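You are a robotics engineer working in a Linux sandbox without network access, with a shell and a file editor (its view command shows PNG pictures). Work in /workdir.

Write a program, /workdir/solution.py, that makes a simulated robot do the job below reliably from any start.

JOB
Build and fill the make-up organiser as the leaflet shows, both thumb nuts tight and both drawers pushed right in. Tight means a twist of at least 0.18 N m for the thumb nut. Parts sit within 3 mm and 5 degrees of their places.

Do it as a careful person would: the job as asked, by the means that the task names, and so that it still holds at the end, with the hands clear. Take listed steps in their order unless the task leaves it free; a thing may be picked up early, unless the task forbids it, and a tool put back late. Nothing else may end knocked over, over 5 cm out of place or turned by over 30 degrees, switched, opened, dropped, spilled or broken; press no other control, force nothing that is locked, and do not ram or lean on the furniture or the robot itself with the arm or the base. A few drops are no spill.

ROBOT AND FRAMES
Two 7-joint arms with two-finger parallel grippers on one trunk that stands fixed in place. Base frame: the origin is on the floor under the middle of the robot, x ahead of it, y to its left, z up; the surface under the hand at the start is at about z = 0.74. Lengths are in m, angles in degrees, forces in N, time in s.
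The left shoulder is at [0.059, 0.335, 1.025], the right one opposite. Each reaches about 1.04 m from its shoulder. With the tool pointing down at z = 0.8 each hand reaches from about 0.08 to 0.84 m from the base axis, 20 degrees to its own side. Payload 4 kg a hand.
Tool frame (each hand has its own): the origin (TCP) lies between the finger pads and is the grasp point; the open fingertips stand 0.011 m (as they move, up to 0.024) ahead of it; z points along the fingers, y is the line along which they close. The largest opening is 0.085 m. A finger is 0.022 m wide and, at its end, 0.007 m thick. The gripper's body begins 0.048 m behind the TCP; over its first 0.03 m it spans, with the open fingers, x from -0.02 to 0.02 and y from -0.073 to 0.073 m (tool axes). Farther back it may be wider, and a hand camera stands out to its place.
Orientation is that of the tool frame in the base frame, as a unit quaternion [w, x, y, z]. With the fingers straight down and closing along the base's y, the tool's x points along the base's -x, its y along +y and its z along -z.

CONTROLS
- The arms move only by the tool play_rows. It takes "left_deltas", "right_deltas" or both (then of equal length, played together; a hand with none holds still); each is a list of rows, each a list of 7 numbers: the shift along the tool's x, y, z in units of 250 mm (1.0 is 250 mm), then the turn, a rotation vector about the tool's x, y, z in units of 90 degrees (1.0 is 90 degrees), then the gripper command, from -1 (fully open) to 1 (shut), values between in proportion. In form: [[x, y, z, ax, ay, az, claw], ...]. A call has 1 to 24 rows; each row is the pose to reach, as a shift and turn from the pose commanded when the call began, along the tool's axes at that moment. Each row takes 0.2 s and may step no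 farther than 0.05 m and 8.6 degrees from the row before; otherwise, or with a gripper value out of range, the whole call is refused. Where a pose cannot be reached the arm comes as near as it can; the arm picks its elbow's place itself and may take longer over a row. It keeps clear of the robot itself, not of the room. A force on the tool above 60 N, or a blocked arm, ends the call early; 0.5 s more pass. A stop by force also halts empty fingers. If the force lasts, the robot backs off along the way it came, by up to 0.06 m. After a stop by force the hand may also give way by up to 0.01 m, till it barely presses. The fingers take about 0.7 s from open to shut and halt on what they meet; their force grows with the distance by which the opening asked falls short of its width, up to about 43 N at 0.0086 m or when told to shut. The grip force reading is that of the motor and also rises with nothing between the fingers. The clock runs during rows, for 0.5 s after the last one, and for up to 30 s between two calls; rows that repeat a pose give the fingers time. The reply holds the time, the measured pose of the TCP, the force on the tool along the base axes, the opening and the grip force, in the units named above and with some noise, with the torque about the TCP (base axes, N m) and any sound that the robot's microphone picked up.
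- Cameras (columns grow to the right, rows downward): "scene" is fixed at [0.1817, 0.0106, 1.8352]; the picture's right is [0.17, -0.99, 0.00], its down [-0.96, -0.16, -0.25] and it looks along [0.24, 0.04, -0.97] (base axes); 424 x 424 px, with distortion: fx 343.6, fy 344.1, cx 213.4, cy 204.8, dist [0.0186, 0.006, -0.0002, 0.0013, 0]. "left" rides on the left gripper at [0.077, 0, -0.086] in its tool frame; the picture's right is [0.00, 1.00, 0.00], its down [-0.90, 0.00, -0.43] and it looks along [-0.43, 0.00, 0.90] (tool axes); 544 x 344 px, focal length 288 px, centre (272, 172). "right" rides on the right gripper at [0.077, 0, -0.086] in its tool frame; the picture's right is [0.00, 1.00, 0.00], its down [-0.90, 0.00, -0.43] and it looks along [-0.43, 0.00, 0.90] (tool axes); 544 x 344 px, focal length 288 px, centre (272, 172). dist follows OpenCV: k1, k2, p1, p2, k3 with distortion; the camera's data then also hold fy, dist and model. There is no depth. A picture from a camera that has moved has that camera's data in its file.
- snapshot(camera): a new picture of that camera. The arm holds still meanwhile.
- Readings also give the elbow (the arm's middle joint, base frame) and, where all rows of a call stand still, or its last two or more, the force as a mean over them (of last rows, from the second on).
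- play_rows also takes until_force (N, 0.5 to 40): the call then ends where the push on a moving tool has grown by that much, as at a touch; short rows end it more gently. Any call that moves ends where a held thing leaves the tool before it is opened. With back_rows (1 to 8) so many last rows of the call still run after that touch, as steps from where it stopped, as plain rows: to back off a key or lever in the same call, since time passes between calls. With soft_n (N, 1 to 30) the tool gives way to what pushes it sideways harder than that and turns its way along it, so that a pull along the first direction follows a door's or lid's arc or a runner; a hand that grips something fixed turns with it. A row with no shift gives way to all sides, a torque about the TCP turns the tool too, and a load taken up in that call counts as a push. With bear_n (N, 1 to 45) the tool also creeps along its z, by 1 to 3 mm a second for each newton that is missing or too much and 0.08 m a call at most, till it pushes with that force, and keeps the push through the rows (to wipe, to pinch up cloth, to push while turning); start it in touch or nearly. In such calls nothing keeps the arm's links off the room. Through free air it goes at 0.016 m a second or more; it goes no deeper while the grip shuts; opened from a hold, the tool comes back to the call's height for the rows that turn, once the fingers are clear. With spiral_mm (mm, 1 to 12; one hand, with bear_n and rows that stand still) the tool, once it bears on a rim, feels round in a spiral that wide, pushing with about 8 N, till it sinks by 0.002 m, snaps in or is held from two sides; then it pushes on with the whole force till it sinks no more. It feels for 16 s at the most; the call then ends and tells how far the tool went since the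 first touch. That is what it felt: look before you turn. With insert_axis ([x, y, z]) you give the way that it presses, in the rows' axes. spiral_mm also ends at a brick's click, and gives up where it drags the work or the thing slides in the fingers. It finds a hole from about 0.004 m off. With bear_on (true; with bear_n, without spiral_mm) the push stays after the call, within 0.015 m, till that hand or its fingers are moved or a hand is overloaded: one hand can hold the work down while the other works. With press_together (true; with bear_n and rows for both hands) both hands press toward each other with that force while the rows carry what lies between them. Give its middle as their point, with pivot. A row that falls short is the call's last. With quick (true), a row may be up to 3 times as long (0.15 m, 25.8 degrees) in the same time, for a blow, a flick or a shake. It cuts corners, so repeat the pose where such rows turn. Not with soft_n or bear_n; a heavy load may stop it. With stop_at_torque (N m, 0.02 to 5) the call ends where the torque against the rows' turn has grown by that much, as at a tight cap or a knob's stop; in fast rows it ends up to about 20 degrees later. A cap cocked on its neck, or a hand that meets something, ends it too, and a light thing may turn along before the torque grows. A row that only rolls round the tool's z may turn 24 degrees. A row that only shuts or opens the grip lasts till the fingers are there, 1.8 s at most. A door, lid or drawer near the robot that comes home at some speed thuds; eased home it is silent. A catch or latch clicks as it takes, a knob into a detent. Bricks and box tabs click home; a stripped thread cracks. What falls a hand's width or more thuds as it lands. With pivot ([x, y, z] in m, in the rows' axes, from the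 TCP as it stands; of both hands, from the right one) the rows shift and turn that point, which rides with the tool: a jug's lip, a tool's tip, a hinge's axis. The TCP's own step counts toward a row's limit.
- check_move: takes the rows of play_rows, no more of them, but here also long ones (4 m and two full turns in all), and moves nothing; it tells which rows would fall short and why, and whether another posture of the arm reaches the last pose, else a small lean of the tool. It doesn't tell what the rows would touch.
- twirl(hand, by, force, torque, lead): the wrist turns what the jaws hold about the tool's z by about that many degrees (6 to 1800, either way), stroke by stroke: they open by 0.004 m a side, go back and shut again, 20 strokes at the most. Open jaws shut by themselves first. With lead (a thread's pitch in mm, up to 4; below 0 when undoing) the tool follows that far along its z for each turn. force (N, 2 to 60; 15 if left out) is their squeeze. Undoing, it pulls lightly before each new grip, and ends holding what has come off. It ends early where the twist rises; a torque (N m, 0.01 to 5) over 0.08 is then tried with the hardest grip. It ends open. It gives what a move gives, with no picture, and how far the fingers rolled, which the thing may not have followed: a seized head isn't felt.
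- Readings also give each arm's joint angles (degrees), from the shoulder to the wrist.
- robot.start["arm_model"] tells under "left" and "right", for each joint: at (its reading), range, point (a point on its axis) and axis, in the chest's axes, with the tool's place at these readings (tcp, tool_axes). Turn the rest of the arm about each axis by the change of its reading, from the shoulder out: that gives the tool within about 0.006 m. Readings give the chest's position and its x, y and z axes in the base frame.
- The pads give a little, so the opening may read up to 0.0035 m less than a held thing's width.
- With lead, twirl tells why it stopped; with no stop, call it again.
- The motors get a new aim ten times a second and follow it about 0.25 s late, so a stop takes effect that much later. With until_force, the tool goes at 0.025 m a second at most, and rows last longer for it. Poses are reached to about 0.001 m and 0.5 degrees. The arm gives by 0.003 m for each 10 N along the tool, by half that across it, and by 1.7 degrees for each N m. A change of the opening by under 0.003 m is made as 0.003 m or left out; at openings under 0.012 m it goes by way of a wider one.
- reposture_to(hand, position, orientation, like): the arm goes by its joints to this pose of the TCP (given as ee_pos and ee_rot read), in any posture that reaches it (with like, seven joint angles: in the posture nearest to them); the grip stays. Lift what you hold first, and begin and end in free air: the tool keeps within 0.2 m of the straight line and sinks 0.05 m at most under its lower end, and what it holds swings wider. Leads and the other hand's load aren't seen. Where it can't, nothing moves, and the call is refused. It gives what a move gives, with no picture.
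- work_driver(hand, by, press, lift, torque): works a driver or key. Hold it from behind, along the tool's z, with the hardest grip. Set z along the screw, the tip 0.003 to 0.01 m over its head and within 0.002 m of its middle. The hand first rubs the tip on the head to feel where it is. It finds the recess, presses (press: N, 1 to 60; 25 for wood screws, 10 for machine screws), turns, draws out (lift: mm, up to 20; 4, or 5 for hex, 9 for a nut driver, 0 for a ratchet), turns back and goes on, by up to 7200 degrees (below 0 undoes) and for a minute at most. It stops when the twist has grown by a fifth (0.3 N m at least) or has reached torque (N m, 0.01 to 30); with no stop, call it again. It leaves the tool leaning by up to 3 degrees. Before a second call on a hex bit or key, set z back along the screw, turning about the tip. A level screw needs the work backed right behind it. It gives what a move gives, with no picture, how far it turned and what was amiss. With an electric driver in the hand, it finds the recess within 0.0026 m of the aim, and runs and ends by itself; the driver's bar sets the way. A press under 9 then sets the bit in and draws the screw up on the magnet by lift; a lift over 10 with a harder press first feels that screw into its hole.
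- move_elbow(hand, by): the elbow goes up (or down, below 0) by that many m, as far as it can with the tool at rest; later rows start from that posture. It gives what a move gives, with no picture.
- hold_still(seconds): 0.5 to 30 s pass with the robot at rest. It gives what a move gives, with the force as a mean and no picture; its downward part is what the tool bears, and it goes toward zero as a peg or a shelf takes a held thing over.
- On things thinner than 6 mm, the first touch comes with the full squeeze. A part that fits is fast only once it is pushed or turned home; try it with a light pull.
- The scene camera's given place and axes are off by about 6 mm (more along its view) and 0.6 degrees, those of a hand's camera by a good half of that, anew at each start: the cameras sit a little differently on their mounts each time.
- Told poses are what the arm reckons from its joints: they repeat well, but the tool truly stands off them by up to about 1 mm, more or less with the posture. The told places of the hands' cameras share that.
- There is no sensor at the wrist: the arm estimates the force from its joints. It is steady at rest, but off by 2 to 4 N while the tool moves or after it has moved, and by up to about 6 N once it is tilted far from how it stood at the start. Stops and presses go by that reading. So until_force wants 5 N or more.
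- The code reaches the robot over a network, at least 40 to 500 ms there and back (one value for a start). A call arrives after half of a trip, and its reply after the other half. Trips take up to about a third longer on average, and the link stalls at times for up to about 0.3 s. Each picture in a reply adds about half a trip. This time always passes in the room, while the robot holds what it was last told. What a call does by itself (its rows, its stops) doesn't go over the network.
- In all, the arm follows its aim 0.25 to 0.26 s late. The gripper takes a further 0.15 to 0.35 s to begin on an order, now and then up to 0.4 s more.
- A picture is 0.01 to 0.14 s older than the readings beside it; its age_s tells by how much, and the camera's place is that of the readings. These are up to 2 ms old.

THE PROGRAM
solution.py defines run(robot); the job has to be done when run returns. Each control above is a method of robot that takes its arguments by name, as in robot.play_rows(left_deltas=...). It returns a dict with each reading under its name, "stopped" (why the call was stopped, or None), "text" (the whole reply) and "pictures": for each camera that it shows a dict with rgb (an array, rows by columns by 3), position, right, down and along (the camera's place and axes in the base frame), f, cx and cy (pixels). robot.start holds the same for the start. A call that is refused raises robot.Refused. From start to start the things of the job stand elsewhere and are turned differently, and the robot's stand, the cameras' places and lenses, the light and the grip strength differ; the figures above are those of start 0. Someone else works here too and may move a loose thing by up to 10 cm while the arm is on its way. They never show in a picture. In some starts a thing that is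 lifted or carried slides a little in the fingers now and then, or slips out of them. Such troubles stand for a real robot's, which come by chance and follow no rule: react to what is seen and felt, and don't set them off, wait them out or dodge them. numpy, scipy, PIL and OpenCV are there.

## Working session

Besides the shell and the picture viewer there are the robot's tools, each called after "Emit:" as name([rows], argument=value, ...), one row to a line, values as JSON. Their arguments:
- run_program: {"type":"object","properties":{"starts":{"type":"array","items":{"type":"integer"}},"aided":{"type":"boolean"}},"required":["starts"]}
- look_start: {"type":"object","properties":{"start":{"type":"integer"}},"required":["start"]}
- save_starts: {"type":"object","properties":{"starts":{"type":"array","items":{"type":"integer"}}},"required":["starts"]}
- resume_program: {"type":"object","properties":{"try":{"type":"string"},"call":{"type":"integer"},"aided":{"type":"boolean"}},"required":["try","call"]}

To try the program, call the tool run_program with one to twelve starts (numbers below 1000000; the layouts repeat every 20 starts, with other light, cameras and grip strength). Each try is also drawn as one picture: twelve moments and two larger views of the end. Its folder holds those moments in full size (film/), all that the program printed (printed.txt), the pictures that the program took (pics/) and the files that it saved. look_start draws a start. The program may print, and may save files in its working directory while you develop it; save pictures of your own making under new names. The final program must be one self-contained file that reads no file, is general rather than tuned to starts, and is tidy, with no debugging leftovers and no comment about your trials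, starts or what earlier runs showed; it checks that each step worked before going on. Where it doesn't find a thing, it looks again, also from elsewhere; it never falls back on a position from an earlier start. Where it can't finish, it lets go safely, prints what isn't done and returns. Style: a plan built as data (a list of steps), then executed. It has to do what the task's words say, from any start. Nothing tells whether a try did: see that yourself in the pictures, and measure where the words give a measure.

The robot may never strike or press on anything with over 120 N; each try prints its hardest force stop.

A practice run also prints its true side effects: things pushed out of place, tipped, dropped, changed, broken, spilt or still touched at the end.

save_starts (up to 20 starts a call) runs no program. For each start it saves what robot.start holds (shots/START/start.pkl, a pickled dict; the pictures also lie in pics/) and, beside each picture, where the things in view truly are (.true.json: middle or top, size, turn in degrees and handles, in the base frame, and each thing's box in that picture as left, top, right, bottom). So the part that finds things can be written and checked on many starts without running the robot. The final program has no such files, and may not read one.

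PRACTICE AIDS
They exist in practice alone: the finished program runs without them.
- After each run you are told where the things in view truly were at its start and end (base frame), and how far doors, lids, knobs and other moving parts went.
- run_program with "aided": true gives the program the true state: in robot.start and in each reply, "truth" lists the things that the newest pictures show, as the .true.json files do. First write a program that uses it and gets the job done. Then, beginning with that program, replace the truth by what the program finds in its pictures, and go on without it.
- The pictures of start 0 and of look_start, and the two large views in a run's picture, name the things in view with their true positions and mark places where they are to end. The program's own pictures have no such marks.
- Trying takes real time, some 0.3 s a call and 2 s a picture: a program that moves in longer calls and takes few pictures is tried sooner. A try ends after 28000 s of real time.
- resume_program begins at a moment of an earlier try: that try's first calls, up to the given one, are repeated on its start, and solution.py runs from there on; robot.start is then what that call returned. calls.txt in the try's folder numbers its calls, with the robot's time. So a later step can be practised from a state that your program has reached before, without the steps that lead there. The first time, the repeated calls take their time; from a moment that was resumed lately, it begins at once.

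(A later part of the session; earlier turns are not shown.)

```bash
cd /workdir && cat src/j_job.py
```

```text
# ---------------------------------------------------------------- getting about and looking

def overhead(x, y):
    """The tool pose from which the camera looks straight down on a place of the table."""
    return frame((x, y, TABLE + 0.48), rot("z", -90) @ rot("x", 180)) @ inv(CAMERA_MOUNT)


def within_reach(places):
    return (places[:, 0] > 0.17) & (np.hypot(places[:, 0] - 0.06, np.abs(places[:, 1]) - 0.33) < 0.84)


def facing_robot(places):
    return (np.abs(places[:, 0] - 0.7) < 0.27) & (np.abs(places[:, 1]) < 0.6) & (np.sin(places[:, 2]) < -0.6)


class Bench:
    """The robot at its table: what it knows of the things, and how it gets about among them."""

    def __init__(self, robot):
        self.rig = Rig(robot)
        self.arms = self.rig.arms
        self.things = []
        self.doubted = []
        self.planner = Planner(robot.start, self.things)
        self.base = None

    def load(self, hand):
        return next((thing for thing in self.things if thing.holder == hand), None)

    def riders(self, holder):
        return [thing for thing in self.things if thing.holder is holder and thing.kind in FRAME_PARTS]

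    def doubt(self, thing):
        if thing not in self.doubted:
            log("   doubt", thing.kind, thing.colour)  #dbg
            self.doubted.append(thing)

    def look(self, *hands):
        """New views; loose things that are missing from them are noted."""
        views = self.rig.look(*hands)
        for thing in self.things:
            if thing.holder is None and thing.kind in STANDERS and any(seems_gone(thing, view, self.things) for view in views):
                self.doubt(thing)
        return views

    def try_travel(self, hand, goal, effort=0):
        """Take a hand to a pose if there is a free way, planning anew where the arm falls short."""
        arm, other, model = self.arms[hand], other_hand(hand), self.planner.arms[hand]
        for _ in range(3):
            rows = self.planner.route(hand, arm.aimed(), model.sign * arm.reading("joint angles")[6], goal,
                                      round(max(arm.gap(), 0) / MM), self.load(hand),
                                      (self.arms[other].pose(), self.load(other)), effort=effort)
            if rows is None:
                return False
            arrived = arm.follow(rows)
            if np.linalg.norm(model.bones(model.solve(arm.told()[None]))[0] - arm.reading("elbow")) > 0.1:
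                arm.raise_elbow()
            if arrived:
                return True
        return False

    def travel(self, hand, goal):
        """Take a hand to a pose; the other one steps aside if it is in the way."""
        self.unwind(hand)
        if not self.try_travel(hand, goal, 60):
            self.park(other_hand(hand))
            if not self.try_travel(hand, goal, 500):
                raise Trouble(f"there is no free way for the {hand} hand")

    def parking(self, hand):
        return overhead(0.42, 0.58 * self.planner.arms[hand].sign)

    def park(self, hand):
        if apart(self.arms[hand].aimed(), self.parking(hand))[0] > 0.02 and not self.try_travel(hand, self.parking(hand), 300):
            raise Trouble(f"the {hand} hand finds no way aside")
        if self.arms[hand].wound_up():
            self.swing_to_parking(hand)

    def swing_to_parking(self, hand):
        model, parking = self.planner.arms[hand], self.parking(hand)
        self.arms[hand].swing(parking, model.as_read(model.solve(parking[None])[0]))

    def unwind(self, hand):
        if self.arms[hand].wound_up():
            log("   unwind", hand, self.arms[hand].reading("joint angles"))  #dbg
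            with suppress(Trouble):
                self.park(hand)

    def make_room(self, hand, tools):
        """Park the other hand if it is too near to these poses."""
        other = other_hand(hand)
        if self.planner.arm_clearance(hand, np.array(tools), self.load(hand), (self.arms[other].pose(), None)).min() < 0.06:
            self.park(other)

    def stand_at_best(self, hand, tools, merits):
        """Take a hand to the best of these poses that it can get to. Tells whether there was one."""
        if not len(tools):
            return False
        self.unwind(hand)
        model = self.planner.arms[hand]
        joints, now = model.solve(tools), model.solve(self.arms[hand].aimed()[None])
        costs = np.abs(joints - now).max(1) / 900 + 0.2 * np.exp(-model.room(joints) / 15) - merits
        return any(self.try_travel(hand, tools[index]) for index, in cheapest(costs, 8))

    def watch(self, hand, thing, poses, others=()):
        """Put a hand's camera where it sees much of a thing at these poses, clear of the other arm at `others`."""
        other = other_hand(hand)
        points = thing.shape.points[::max(len(thing.shape.points) // 40, 1)]
        points = np.vstack([apply(pose, points) for pose in poses])
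        normal = poses[0][:3, (thing.shape.high - thing.shape.low).argmin()]
        others = [(tool, self.load(other)) for tool in [self.arms[other].pose(), *others]]
        nearest = 0.15 + 0.7 * thing.shape.radius
        tools = self.planner.viewpoints(hand, points.mean(0), nearest + np.array([0, 0.07, 0.15, 0.25]), (25, 45, 62), others)
        blockers = [(shape, pose, 0) for shape, pose in self.planner.obstacles(thing)]
        blockers += [(gripper_shape(30), tool, 0) for tool, _ in others[:2]]
        shown, merits = {}, []
        for camera in tools @ CAMERA_MOUNT:
            eye, local = camera[:3, 3], apply(inv(camera), points)
            key = tuple(eye.round(3))
            if key not in shown:
                shown[key] = ~hidden(points, eye, blockers)
            across, down = local[:, :2].T / local[:, 2]
            framed = (np.abs(across) < 0.9) & (down > -0.55) & (down < 0.2)
            facing = 0.5 + 0.5 * abs(camera[:3, 2] @ normal) if thing.kind in FRAME_PARTS else 1
            merits.append((shown[key] & framed).mean() * facing * (nearest / local[:, 2].mean()) ** 0.7)
        self.arms[hand].jaws(OPENING)
        return self.stand_at_best(hand, tools, np.array(merits))

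    def look_around(self, hand, place, distances, tilts, count):
        """Views of a place from several sides, with the camera turned another way each time."""
        other, views = other_hand(hand), []
        self.arms[hand].jaws(OPENING)
        tools = self.planner.viewpoints(hand, place, distances, tilts, [(self.arms[other].pose(), self.load(other))])
        for _ in range(count):
            merits = -0.3 * tools[:, 2, 2]
            for view in views:
                taken = view.tools[hand]
                merits += 0.5 * np.exp(-tools[:, :3, 0] @ taken[:3, 0] / 3) - np.exp(
                    -np.linalg.norm((tools - taken) @ CAMERA_MOUNT[:, 3], axis=1) / 0.15)
            if self.stand_at_best(hand, tools, merits):
                views += self.rig.look(hand)
        return views

    def overview(self):
        """Views of the whole table."""
        views = []
        for hand, outer, inner in (("left", 0.48, 0.12), ("right", -0.40, -0.08)):
            if self.load(hand):
                continue
            self.arms[hand].jaws(OPENING)
            for x, y in ((0.62, outer), (0.37, outer), (0.37, inner), (0.62, inner)):
                if self.try_travel(hand, overhead(x, y)):
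                    views += self.rig.look(hand)
            for target, heading in (((0.62, inner), (1, 0)), ((0.55, outer * 0.85), (0.5, np.sign(outer)))):
                tools = self.planner.viewpoints(hand, np.r_[target, TABLE], (0.5, 0.56), (30, 40))
                if self.stand_at_best(hand, tools, 3 * (tools @ CAMERA_MOUNT)[:, :2, 2] @ unit(np.array(heading))):
                    views += self.rig.look(hand)
            self.park(hand)
        return views

    def survey(self, stock):
        """Look the table over, find all things and calibrate the cameras."""
        unknown = Thing("unknown", shift(z=TABLE))
        self.things.append(unknown)
        for hand, arm in self.arms.items():
            arm.go(shift(z=max(1.13 - arm.aimed()[2, 3], 0)) @ arm.aimed())
            self.swing_to_parking(hand)
        views = self.overview()
        self.things.remove(unknown)
        self.take_stock(stock, views)
        for hand in HANDS:
            end = 0.07 * np.sign(self.base.pose[1, 0]) * self.planner.arms[hand].sign
            views += self.look_around(hand, apply(self.base.pose, (end, 0, 0)), (0.22,), (15, 30), 3)
            self.park(hand)
        fit({thing: STANDING for thing in self.things if thing.holder is None and len(thing.shape.points)}, views,
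            self.things, (3, 2, 1.5), calibrate=True)
        self.planner.area = cv2.convexHull(np.array([thing.placed()[:2, 3] for thing in self.things], np.float32))
        log("mounts", [md(inv(CAMERA_MOUNT) @ m) for m in self.rig.mounts.values()])  #dbg
        for t in self.things: log("  ", t.kind, t.colour, md(t.placed()))  #dbg

    def take_stock(self, stock, views):
        for kind, colour, riders in stock:
            thing, rest = Thing(kind, np.eye(4), colour), rests_of(kind)[0]
            riders = [Thing(name, at(*place), holder=thing) for name, place in riders]
            rating, share = locate(thing, riders, [rest], views, self.things, facing_robot if kind == "leaflet" else within_reach)
            log("found", kind, colour, np.round((rating, share), 2))  #dbg
            if kind in STANDERS and (rating < 0.2 or share < 0.55):
                self.doubt(thing)
            self.things += [thing] + riders
            if kind == "base":
                self.base = thing
            if kind == "deck":
                fit({self.base: STANDING, thing: STANDING}, views, self.things, (6, 4, 2.5, 1.5), calibrate=True)
                self.things.append(Thing("deck rest", thing.pose @ inv(rest)))

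    def refind(self, thing):
        """Look again for a thing that isn't where it was: around that place, then all over the table."""
        last, riders = thing.pose, self.riders(thing)
        middle = apply(last, thing.shape.middle)
        free = [hand for hand in (HANDS if middle[1] > 0 else HANDS[::-1]) if not self.load(hand)]
        self.park(other_hand(free[0]))
        distance = 0.28 + thing.shape.radius
        views = self.look_around(free[0], np.r_[middle[:2], TABLE], (distance, distance + 0.08), (10, 30), 3)
        known = [other for other in self.things if other not in self.doubted + riders and other.holder not in HANDS]
        for allowed in (lambda places: np.linalg.norm(places[:, :2] - middle[:2], axis=1) < 0.3, within_reach):
            if views and relocate(thing, riders, last, views, known, allowed):
                log("   refind", thing.kind, md(thing.pose), "moved", md(inv(last) @ thing.pose))  #dbg
                return
            thing.pose = last
            views += self.overview()
        raise Trouble(f"the {thing.kind} is nowhere to be seen")

    def settle_doubts(self):
        while self.doubted:
            self.refind(self.doubted[0])
            self.doubted.pop(0)
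        self.planner.ignored = []


# ---------------------------------------------------------------- handling parts

IN_HAND = spread(1, 0.3, 1, 0.2, 1, 0.2)
SLIPPED = spread(4, 0.3, 4, 0.4, 8, 0.4)
RACKED = {"wall": spread(0.7, 1, 0.2, 0.1, 1, 0.3), "mirror": spread(1, 0.7, 0.2, 1, 0.1, 0.2),
          "divider": spread(1, 0.7, 0.2, 1, 0.1, 0.2)}


class Hold(NamedTuple):
    """How a hand holds its part: the grip, and the part's pose between the pads."""
    grip: Grip
    pose: np.ndarray


def held_as(pose, grip):
    """The hold nearest to a pose in the hand; the pads leave a part free only in their own plane."""
    return Hold(grip, from_vector(to_vector(pose @ grip.pose) * (1, 0, 1, 0, 1, 0)) @ inv(grip.pose))


class Handling(Bench):
    """Picking parts up, keeping track of them in the hand, passing them on and putting them down."""

    def __init__(self, robot):
        super().__init__(robot)
        self.holds, self.origins = {}, {}

    def refit(self, thing, views, freedom):
        """Fit a part that is about to be gripped to new views."""
        rack = thing.holder
        before = thing.placed()  #dbg
        saved = {member: member.pose for member in (thing, rack or thing)}
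        if rack:
            share = fit({thing: RACKED[thing.kind], rack: SLID}, views, self.things, (4, 3, 2, 1.5), riders=self.riders(rack))[thing]
        else:
            share = best_fit(thing, nearby(thing.pose), freedom, views, self.things)
        log("   refit", thing.kind, round(share, 2), md(inv(before) @ thing.placed()))  #dbg
        if share < 0.5:
            for member, pose in saved.items():
                member.pose = pose
            self.doubt(rack or thing)
            raise Trouble(f"the {thing.kind} isn't where it was")

    def pinching(self, hand, grip):
        """Whether the shut fingers have something of this grip's width between them."""
        return max(grip.width - 4, 1.2) < self.arms[hand].gap() / MM < grip.width + 3

    def has_lost(self, hand):
        return self.load(hand) is not None and not self.pinching(hand, self.holds[hand].grip)

    def grasp(self, hand, thing, grip, freedom=SLID):
        """Close a hand on a part; if that fails, the hand draws back."""
        arm = self.arms[hand]
        arm.jaws(grip.opening * MM)
        self.travel(hand, thing.placed() @ grip.pose @ shift(z=-BACK))
        self.refit(thing, self.look(hand), freedom)
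        if any(np.linalg.norm((other.placed() - thing.placed())[:2, 3]) < 0.25 for other in self.doubted if other is not thing):
            raise Trouble(f"something near the {thing.kind} was moved")
        start = thing.placed() @ grip.pose @ shift(z=0.006 - BACK)
        arm.go(start)
        try:
            if arm.feel(thing.placed() @ grip.pose, 8, 0.005):
                raise Trouble(f"the fingers met something on their way to the {thing.kind}")
            self.refit(thing, self.look(hand), freedom)
            arm.jaws(0)
            log("   grasp", hand, thing.kind, "err", md(inv(arm.pose()) @ thing.placed() @ grip.pose), "gap", arm.gap(), grip.width, md(grip.pose))  #dbg
            if not self.pinching(hand, grip):
                raise Trouble(f"the fingers didn't close on the {thing.kind}")
        except Trouble:
            arm.jaws(grip.opening * MM)
            arm.go(start, 0.015)
            self.doubt(thing.holder or thing)
            raise
        self.holds[hand] = held_as(inv(arm.pose()) @ thing.placed(), grip)
        thing.holder, thing.pose = hand, self.holds[hand].pose
        if thing in self.doubted:
            self.doubted.remove(thing)

    def pick(self, hand, thing, grip):
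        self.make_room(hand, [thing.placed() @ grip.pose @ shift(z=-back) for back in (0, BACK)])
        self.grasp(hand, thing, grip)
        self.origins[thing] = thing.placed(self.rig.tools())
        self.arms[hand].go(moved(self.arms[hand].aimed(), LIFT[-1]), 0.015)
        self.measure(hand, self.look(hand))

    def measure(self, hand, views, over_base=False):
        """Fit what a hand holds to new views; where its edges have gone, it has slid and is searched for."""
        thing, hold = self.load(hand), self.holds[hand]
        if self.has_lost(hand):
            raise Trouble(f"the {thing.kind} has left the fingers")
        if not in_sight(thing, views, self.things):
            log("   not in sight", thing.kind)  #dbg
            return
        freedom = {thing: IN_HAND, self.base: SLID} if over_base else {thing: IN_HAND}
        riders = self.riders(self.base) if over_base else ()

        def settle(candidate):
            share = fit(freedom, views, self.things, (4, 3, 2, 1.5), priors={thing: candidate.pose}, riders=riders)[thing]
            return share, candidate, thing.pose, self.base.pose

        best, pad = settle(hold), shift(z=0.012)
        for enough, shifts, turns in ((0.82, (-4, 0, 4), range(-12, 13, 3)), (0.6, (-10, -4, 2, 8), range(-60, 61, 8))):
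            if best[0] > enough:
                break
            starts = [pad @ at(x, 0, z + 3) @ turn("y", angle) @ inv(pad) @ hold.pose
                      for x, z, angle in product(shifts, shifts, turns)]
            starts.sort(key=lambda start: -edge_share(thing, start, views, self.things, 4))
            best_fit(thing, [inv(hold.grip.pose)] + starts[:8], SLIPPED, views, self.things, (5, 3.5, 2.5, 1.5))
            slid = held_as(thing.pose, hold.grip)
            thing.pose = slid.pose
            found = settle(slid)
            log("   slide?" if found[0] > best[0] + 0.08 else "   no slide", round(best[0], 2), round(found[0], 2), md(thing.pose @ inv(best[2])))  #dbg
            if found[0] > best[0] + 0.08:
                best = found
        share, self.holds[hand], thing.pose, self.base.pose = best
        log("   measure", thing.kind, len(views), round(share, 2), "held", md(thing.pose @ hold.grip.pose), self.arms[hand].gap())  #dbg
        if share < 0.4:
            raise Trouble(f"the {thing.kind} isn't in the hand as it was")

    def release(self, hand, holder=None):
        arm, thing = self.arms[hand], self.load(hand)
        pose = arm.pose() @ thing.pose
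        arm.jaws(self.holds[hand].grip.opening * MM)
        thing.holder, thing.pose = holder, inv(holder.pose) @ pose if holder else pose
        arm.go(arm.aimed() @ shift(z=-BACK), 0.015)

    def hand_over(self, hand, meeting):
        thing, giver, taker = self.load(hand), self.arms[hand], other_hand(hand)
        self.park(taker)
        self.travel(hand, meeting.pose @ inv(thing.pose))
        self.measure(hand, self.look(hand))
        held = thing.pose
        thing.holder, thing.pose = None, giver.pose() @ held
        try:
            self.grasp(taker, thing, meeting.grip, spread(2, 2, 2, 0.7, 0.7, 0.7))
        except Trouble:
            thing.holder, thing.pose = hand, held
            self.doubted[:] = [other for other in self.doubted if other is not thing]
            raise
        giver.jaws(self.holds[hand].grip.opening * MM)
        giver.go(giver.aimed() @ shift(z=-BACK), 0.015)
        self.park(hand)
        self.measure(taker, self.look(taker))

    def set_down(self, hand, berth):
        arm, thing = self.arms[hand], self.load(hand)
        self.make_room(hand, [berth.pose @ inv(thing.pose)])
        self.travel(hand, moved(berth.pose, LIFT[-1]) @ inv(thing.pose))
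        self.measure(hand, self.look(hand))
        arm.go(moved(berth.pose, 0.015 * UP) @ inv(thing.pose))
        arm.feel(moved(berth.pose, -0.001 * UP) @ inv(thing.pose))
        self.release(hand)
        thing.pose = berth.pose

    def recover(self):
        """After a mishap, note what has left the hands; it will be looked for below where it was lost."""
        for hand, arm in self.arms.items():
            if self.load(hand):
                self.rig.call("hold_still", seconds=1)
            if self.has_lost(hand):
                thing = self.load(hand)
                thing.holder, thing.pose = None, arm.pose() @ thing.pose
                self.doubt(thing)
                self.planner.ignored = [thing]
                arm.go(arm.aimed() @ shift(z=-0.03), 0.015)
```

```bash
cd /workdir && cat src/k_fitting.py src/z_main.py
```

```text
# ---------------------------------------------------------------- putting parts in their seats

SEATED = spread(0.6, 0.6, 0.3, 0.3, 0.3, 0.3)
TIGHT = 0.28
SNUG_TRIES = [(0, 0, yaw) for yaw in (0, 0, 0.5, -0.5, 1, -1)]
LOOSE_TRIES = [(0, 0, 0)] + [(1.3 * x, 1.3 * y, 0) for x, y in ((1, 0), (-1, 0), (0, 1), (0, -1), *product((1, -1), (1, -1)))]


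class Step(NamedTuple):
    """A part, its seat on the base and the way from there into free air (mm), how it is put in and how brought home."""
    name: str
    kind: str
    seat: tuple
    way: tuple
    method: str
    finish: str = None
    colour: str = None


class Fitting:
    """One hand brings a part into its seat, while the other hand's camera watches."""

    def __init__(self, job, hand, step, thing, symmetry):
        self.job, self.hand, self.step, self.thing, self.symmetry = job, hand, step, thing, symmetry
        self.arm = job.arms[hand]
        self.cameras = [hand]
        self.felt = False

    def run(self):
        """Do what is left to do, also after a mishap."""
        if self.thing.holder == self.hand:
            try:
                self.hover()
                getattr(self, self.step.method)()
            except Trouble:
                if not (self.job.has_lost(self.hand) and self.is_guided()):
                    self.withdraw()
                    raise
                self.job.release(self.hand, self.job.base)
                self.inspect()
            checkpoint(self.job, "let go " + self.step.name)  #dbg
        if self.step.finish:
            getattr(self, self.step.finish)()
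        self.confirm()

    def seat(self):
        return self.job.base.pose @ at(*self.step.seat)

    def tool(self, away):
        """The tool's pose when the part is `away` from its seat."""
        return self.seat() @ away @ self.symmetry @ inv(self.thing.pose)

    def away(self):
        """Where the part is, as seen from its seat."""
        return inv(self.seat()) @ self.thing.placed(self.job.rig.tools()) @ inv(self.symmetry)

    def height(self, x=0):
        """How many mm the part is above its seat, at this place along it."""
        return apply(self.away(), (x * MM, 0, 0))[2] / MM

    def is_guided(self):
        """Whether the part is so far in that it stays on its way without the hand."""
        return np.linalg.norm(self.away()[:3, 3]) / MM < np.linalg.norm(self.step.way[1]) - 6

    def hover(self):
        """Bring the part to the outer end of its way, and the other hand's camera to where it sees that."""
        job, other = self.job, other_hand(self.hand)
        tools = [self.tool(at(*offset)) for offset in self.step.way]
        inner, outer = tools[0], tools[-1]
        tools.append(inner @ shift(z=-BACK))
        job.make_room(self.hand, tools)
        job.travel(self.hand, moved(outer, 0.012 * UP))
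        if job.watch(other, self.thing, [inner @ self.thing.pose, outer @ self.thing.pose], tools):
            self.cameras = [other, self.hand]

    def withdraw(self):
        """Take a part that is still held back out along its way."""
        if self.thing.holder == self.hand and np.linalg.norm(self.away()[:3, 3]) < 0.12:
            way = np.array(self.step.way) * MM
            for start, end in zip(way, way[1:]):
                left = max((end - self.away()[:3, 3]) @ unit(end - start), 0)
                self.arm.feel(moved(self.arm.aimed(), self.seat()[:3, :3] @ unit(end - start) * left), 15)

    def track_base(self, views):
        job, base = self.job, self.job.base
        riders = [rider for rider in job.riders(base) if rider is not self.thing]
        last = base.pose
        share = fit({base: SLID}, views, job.things, (4, 3, 2, 1.5), riders=riders)[base]
        if share < 0.65:
            starts = [last @ flat(x * MM, y * MM, 0, yaw) for x, y, yaw in product((-5, 0, 5), (-5, 0, 5), (-2, 0, 2))]
            share = best_fit(base, [base.pose] + starts, SLID, views, job.things, riders=riders)
        log("   base", round(share, 2), md(inv(last) @ base.pose))  #dbg
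        if share < 0.5:
            base.pose = last
            job.doubt(base)
            raise Trouble("the base isn't where it was")

    def measure(self):
        views = self.job.look(*self.cameras)
        self.track_base(views)
        self.job.measure(self.hand, views, over_base=True)

    def advance(self, away):
        """Set the part on course, then move it on to `away` or till it meets something."""
        goal, now = self.tool(away), self.arm.aimed()
        left = (now - goal)[:3, 3] @ self.seat()[:3, :3]
        left = left * (np.abs(left) == np.abs(left).max())
        first = moved(goal, self.seat()[:3, :3] @ (left - np.clip(left, -0.002, 0.002)))
        rows = np.concatenate([between(now, first, 0.003), between(first, goal, 0.003)])
        stopped = self.arm.play(rows, free=away[2, 3] > 0.012, until_force=5)
        log("   advance", md(away)[:3], "stopped" if stopped else "", md(self.away()), self.arm.reading("ft_force"))  #dbg

    def feel_in(self):
        """Feel round for the opening, bearing on the rim."""
        self.arm.bear(-UP, 8, spiral_mm=2)
        log("   spiral", md(self.away()), self.arm.reading("ft_force"))  #dbg

    def lower(self, offset, slack=2.2):
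        """Lower the part to `offset` (mm); where it lands on a rim, feel for the opening."""
        enough, snug = max(offset[2], 0) + slack, self.thing.kind != "cup"
        for x, y, yaw in SNUG_TRIES if snug else LOOSE_TRIES:
            self.measure()
            if self.height() > enough:
                self.advance(at(*offset) @ at(x, y, 0) @ turn("z", yaw * 0.06 / max(self.thing.shape.radius, 0.06)))
            if self.height() > enough and snug:
                self.feel_in()
            if self.height() < enough:
                return
            self.arm.go(moved(self.arm.pose(), 0.004 * UP))
        raise Trouble(f"the {self.step.name} doesn't go in")

    def insert(self):
        """Lower the part down its way and let go."""
        for offset in self.step.way[::-1]:
            if self.height() > offset[2] + 2.2:
                self.lower(offset)
        self.job.release(self.hand, self.job.base)

    def lay(self):
        """Thread the deck onto the stud by the hand, swing its far end onto the other stud, and lower it."""
        end = STUD_X * np.sign((self.symmetry @ inv(self.thing.pose))[0, 3])

        def ends(near, far):
            """The deck with its holes at these (y, z) from their seats."""
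            slope_y, slope_z = np.degrees(np.subtract(near, far) / (2 * end))
            return at(end, *near) @ turn("z", slope_y) @ turn("y", -slope_z) @ at(-end, 0, 0)

        def swing(near, far, width):
            rows = [self.tool(ends((0, near), (width * share, far))) for share in (-1, -0.5, 0, 0.5, 1, 1, 0.5, 0, -0.5, -1, -1, 0)]
            self.arm.play(rows, free=False)

        for near, far in (((-4, 42), (-4, 42)), ((-4, 26), (-5, 29)), ((0, 21), (-3, 26)), ((0, 10), (-3, 20))):
            self.measure()
            self.advance(ends(near, far))
        if self.height(end) > 13:
            self.feel_in()
        for width in (3, 4, 5, 6):
            if self.height(end) > 13:
                raise Trouble("the deck doesn't go over the stud")
            swing(9, 16 - width, width)
            self.measure()
            log("   ends", self.height(end), self.height(-end))  #dbg
            if self.height(-end) < 17.5 - width:
                break
        else:
            raise Trouble("the deck doesn't go over the far stud")
        self.advance(ends((0, -1), (0, -2)))
        if self.height(end) > 2.2:
            self.feel_in()
        self.measure()
        log("   ends", self.height(end), self.height(-end))  #dbg
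        if self.height(-end) > 2.2:
            swing(0, -3, 2)
        self.job.release(self.hand, self.job.base)

    def thread(self):
        """Set the nut on its stud."""
        for offset in self.step.way[:0:-1]:
            self.lower(offset)
        self.lower((0, 0, 5), 4.5)
        self.arm.jaws(0.036)
        self.thing.holder, self.thing.pose = self.job.base, at(*self.step.seat) @ self.symmetry

    def tighten(self):
        """Spin the nut down till it is tight."""
        arm = self.arm
        self.job.park(other_hand(self.hand))
        self.cameras = [self.hand]
        for _ in range(8):
            yaw = yaw_of(inv(self.seat()) @ arm.aimed())
            arm.go(self.seat() @ flat(0, 0, 0.0055 + fingertip(0.026), yaw) @ turn("x", 180))
            reason = arm.twirl(720, lead=1.0, torque=TIGHT)
            self.felt = bool(reason) and "torque asked" in reason
            seen = self.inspect() > 0.3
            if self.felt or not seen:
                break
        arm.go(arm.aimed() @ shift(z=-BACK), 0.015)
        if seen and not self.felt:
            raise Trouble(f"the {self.step.name} doesn't get tight")

    def slide(self):
        """Start the drawer in its bay and let go of it."""
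        inner, mouth, above = np.array(self.step.way)
        for offset in (above, mouth):
            self.measure()
            self.advance(at(*offset))
        for x, z in ((0, 0), (0, -0.7), (0, 0.7), (0.8, 0), (-0.8, 0), (0, -1.4)):
            self.measure()
            self.advance(at(*mouth + (x, 10, z)))
            self.measure()
            if self.away()[1, 3] / MM > mouth[1] + 8:
                break
            self.advance(at(*mouth))
        else:
            raise Trouble(f"{self.step.name} doesn't go into its bay")
        self.advance(at(*inner))
        self.measure()
        self.job.release(self.hand, self.job.base)

    def push(self):
        """Push the drawer by its knob, with shut fingers, till it stops."""
        job, pushes = self.job, pushes_of("drawer")
        clear = min(self.away()[1, 3] / MM, 0) - 4
        berth = Berth(self.seat(), np.array([(0, -MM, 0), (0, clear * MM, 0)]) @ self.seat()[:3, :3].T)
        costs = np.array([job.planner.rate(hand, self.thing, pushes, berth) + (hand != self.hand) for hand in HANDS])
        if not np.isfinite(costs).any():
            raise Trouble(f"no hand gets at the knob of {self.step.name}")
        (side, index), = cheapest(costs, 1)
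        hand, push = HANDS[side], pushes[index].pose
        arm = job.arms[hand]
        arm.jaws(0)
        job.make_room(hand, [self.seat() @ push])
        job.travel(hand, self.seat() @ at(0, clear, 0) @ push)
        log("   push", hand, md(push), md(self.away()))  #dbg
        for force in (5, 6, 8, 11):
            arm.feel(self.seat() @ at(0, 3, 0) @ push, force)
            pushed = arm.pose() @ inv(push)
            log("   pushed", md(inv(self.seat()) @ pushed), arm.reading("ft_force"))  #dbg
            if (inv(self.seat()) @ pushed)[1, 3] > -0.0008:
                break
        arm.go(arm.pose() @ inv(push) @ at(0, -8, 0) @ push)
        arm.go(arm.aimed() @ shift(z=-BACK), 0.015)
        self.track_base(job.look(*self.cameras))
        depth = (inv(self.seat()) @ pushed)[1, 3] / MM
        self.thing.pose = at(*self.step.seat) @ at(0, min(depth, 0), 0)
        if depth < -1.5:
            raise Trouble(f"{self.step.name} sticks")
        self.felt = depth < 2.4

    def inspect(self):
        """Fit the part, let go of, to new pictures: in its seat, unless another pose fits clearly better.

        Gives the share of its edges that were found.
        """
        job, thing = self.job, self.thing
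        views = job.look(*self.cameras)
        self.track_base(views)
        home, last = at(*self.step.seat) @ self.symmetry, thing.pose
        share = best_fit(thing, [home], SEATED, views, job.things, (3, 2, 1.5))
        seated, outward = thing.pose, unit(np.subtract(self.step.way[1], self.step.way[0]))
        starts = [last] + [at(*outward * distance) @ home for distance in (3, 6, 9, 12)]
        other = best_fit(thing, starts, JOLTED, views, job.things) if share < 0.88 else 0
        log("   inspect", self.step.name, round(share, 2), round(other, 2), md(self.away()))  #dbg
        if other > max(share + 0.12, 0.6):
            return other
        thing.pose = seated
        return share

    def is_home(self):
        away, shape = self.away(), self.thing.shape
        feet = shape.corners[shape.corners[:, 2] == shape.low[2]]
        return ((apply(away, feet) - feet)[:, 2].max() < 0.0026 and away[2, 2] > np.cos(np.radians(4))
                and np.linalg.norm((apply(away, shape.middle) - shape.middle)[:2]) < 0.004)

    def confirm(self):
        """Make sure that the part sits in its seat, with looks from elsewhere if the first leaves doubt."""
        job, thing = self.job, self.thing
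        for hand in (None, self.hand, other_hand(self.hand)):
            if hand and job.watch(hand, thing, [thing.placed()]):
                self.cameras = [hand]
            seen = self.inspect() > 0.5
            if (seen or self.felt) and self.is_home():
                thing.pose = at(*self.step.seat) @ self.symmetry
                job.seated[self.step.name] = thing
                return
        if not (seen and self.step.finish):
            self.give_up()
        raise Trouble(f"the {self.step.name} doesn't sit in its place")

    def give_up(self):
        """Count the part as loose again, to be looked for and fetched anew."""
        self.thing.holder, self.thing.pose = None, self.thing.placed()
        self.job.doubt(self.thing)


class Job(Handling):
    """Works through the steps of a plan."""

    def __init__(self, robot):
        super().__init__(robot)
        self.seated = {}
        self.fitting = None

    def memory(self):  #dbg
        return dict(holds={h: (tuple(g.grip), g.pose, 1) for h, g in self.holds.items()}, area=self.planner.area, seated={k: self.things.index(t) for k, t in self.seated.items()}, doubted=[self.things.index(t) for t in self.doubted], fitting=self.fitting and (self.fitting.hand, self.fitting.step.name, self.things.index(self.fitting.thing), self.fitting.symmetry, self.fitting.cameras))  #dbg

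    def berth(self, step):
        return Berth(self.base.pose @ at(*step.seat), np.array(step.way) * MM @ self.base.pose[:3, :3].T)

    def do(self, step):
        """Bring a part to its seat, by as many changes of grip and fresh starts as that takes."""
        troubles = []
        checkpoint(self, step.name)  #dbg
        for _ in range(30):
            if step.name in self.seated:
                return
            try:
                self.settle_doubts()
                self.work_on(step)
            except Trouble as trouble:
                log("!! trouble", trouble)  #dbg
                checkpoint(self, "trouble")  #dbg
                troubles.append(trouble)
                if len(troubles) > 7:
                    raise
                self.recover()
        raise Trouble(f"the {step.name} didn't get to its place")

    def work_on(self, step):
        """Do the next thing that brings a step on."""
        hand = next((hand for hand in HANDS if self.load(hand)), None)
        berth = self.berth(step)
        if self.fitting and self.fitting.step is step and self.fitting.thing.holder is self.base:
            return self.fitting.run()
        if hand is None:
            loose = [thing for thing in self.things if thing.kind == step.kind and thing not in self.seated.values()
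                     and step.colour in (None, thing.colour)]
            choice = self.planner.fetching(loose, berth)
            if choice is None:
                return self.clear_way(loose[0], berth)
            return self.pick(*choice)
        thing = self.load(hand)
        grip, start = self.holds[hand].grip._replace(pose=inv(thing.pose)), thing.placed(self.rig.tools())
        if thing.kind != step.kind or step.colour not in (None, thing.colour):
            return self.put_aside(hand)
        target = (self.planner.seating(hand, thing, grip, start, berth)
                  or self.planner.detour(hand, thing, grip, start, self.planner.offers(thing, berth)))
        if target is None:
            self.let_go(hand)
            raise Trouble(f"the {step.kind} can't be brought to its place in this grip")
        if isinstance(target, Meeting):
            self.hand_over(hand, target)
        elif target.way is LIFT:
            self.set_down(hand, target)
        else:
            checkpoint(self, "held " + step.name)  #dbg
            self.fitting = Fitting(self, hand, step, thing, inv(berth.pose) @ target.pose)
            self.fitting.run()

    def clear_way(self, thing, berth):
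        """Pick up the loose thing that keeps a part from its seat."""
        loose = [other for other in self.things if other.holder is None and other.kind in STANDERS and other.kind != thing.kind]
        for other in sorted(loose, key=lambda other: apart(other.pose, berth.pose)[0])[:3]:
            self.planner.ignored = [other]
            blocks = self.planner.fetching([thing], berth) is not None
            self.planner.ignored = []
            grips = grips_of(other.kind)
            costs = np.array([self.planner.rate(hand, other, grips, Berth(other.pose, LIFT)) for hand in HANDS])
            for side, index in cheapest(costs, 1) if blocks else []:
                return self.pick(HANDS[side], other, grips[index])
        self.doubt(thing.holder or thing)
        raise Trouble(f"there is no way to bring a {thing.kind} to its place")

    def put_aside(self, hand):
        """Stand what a hand holds on a free spot well away from the organiser."""
        thing = self.load(hand)
        grip, start = self.holds[hand].grip._replace(pose=inv(thing.pose)), thing.placed(self.rig.tools())
        shunned = apply(self.base.pose, [(x, -0.07, 0) for x in (-0.12, 0, 0.12)])
        berth = self.planner.spot(hand, thing, grip, start, [(hand, grip)], shunned)
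        if berth is None:
            raise Trouble(f"there is no free spot for the {thing.kind}")
        self.set_down(hand, berth)

    def let_go(self, hand):
        """Put down what a hand holds: where it came from, else on a free spot, else on what is below it."""
        for way in (lambda: self.set_down(hand, Berth(self.origins[self.load(hand)], LIFT)), lambda: self.put_aside(hand)):
            if self.load(hand):
                with suppress(Trouble):
                    way()
        if self.load(hand):
            self.arms[hand].feel(moved(self.arms[hand].aimed(), -0.4 * UP), pace=0.005)
            self.release(hand)

    def stand_down(self):
        """Leave both hands empty and clear of everything."""
        for hand in HANDS:
            with suppress(Trouble):
                self.recover()
                self.let_go(hand)
                self.park(hand)


# ---------------------------------------------------------------- the plan

# What stands on the table: kind, colour, and what it carries where (mm).
STOCK = [
    *((kind, None, []) for kind in ("base", "deck", "leaflet")),
    ("panel rack", None, [(kind, (0, y, 8)) for kind, y in zip(("mirror", "divider"), RACKED_PANELS)]),
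    ("wall rack", None, [("wall", (x, 2.5, 15)) for x in RACKED_WALLS]),
    *((kind, None, []) for kind in ("cup", "cup", "drawer", "drawer")),
    ("lipstick", "red", []), ("lipstick", "orange", []), ("nut", None, []), ("nut", None, []), ("lipstick", "black", []),
]


def rising(*heights):
    return tuple((0, 0, height) for height in heights)


PLAN = [
    *(Step(f"wall {number}", "wall", (x, 0, 0), rising(-1, 13), "insert") for number, x in enumerate(WALL_X, 1)),
    Step("mirror panel", "mirror", (0, MIRROR_Y, 0), rising(-1, 43, 80), "insert"),
    Step("divider", "divider", (0, DIVIDER_Y, 0), rising(-1, 43, 80), "insert"),
    Step("deck", "deck", (0, DECK_Y, DECK_Z), ((0, 0, -1), (0, 0, 21), (0, -4, 28), (0, -4, 42)), "lay"),
    *(Step(f"thumb nut {number}", "nut", (x, DECK_Y, DECK_Z + SHEET), rising(0, 16, 30), "thread", "tighten")
      for number, x in enumerate((-STUD_X, STUD_X), 1)),
    *(Step(f"drawer {number}", "drawer", (x, -23.5, 0), ((0, -41.5, 0.6), (0, -69, 0.6), (0, -69, 25)), "slide", "push")
      for number, x in enumerate((-86, 86), 1)),
    *(Step(f"cup {number}", "cup", (x, 30, 0), rising(-1, 81), "insert") for number, x in enumerate((-86, 86), 1)),
    *(Step(f"{colour} lipstick", "lipstick", (x, DECK_Y, -WELL_DEPTH), rising(-1, 58), "insert", colour=colour)
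      for colour, x in zip(("red", "orange", "black"), WELL_X)),
]


def run(robot):
    job = Job(robot)
    try:
        job.survey(STOCK)
        for step in PLAN:
            job.do(step)
    except Trouble as trouble:
        print(f"Stopped, as {trouble}. Not done:", ", ".join(step.name for step in PLAN if step.name not in job.seated))
    job.stand_down()
```

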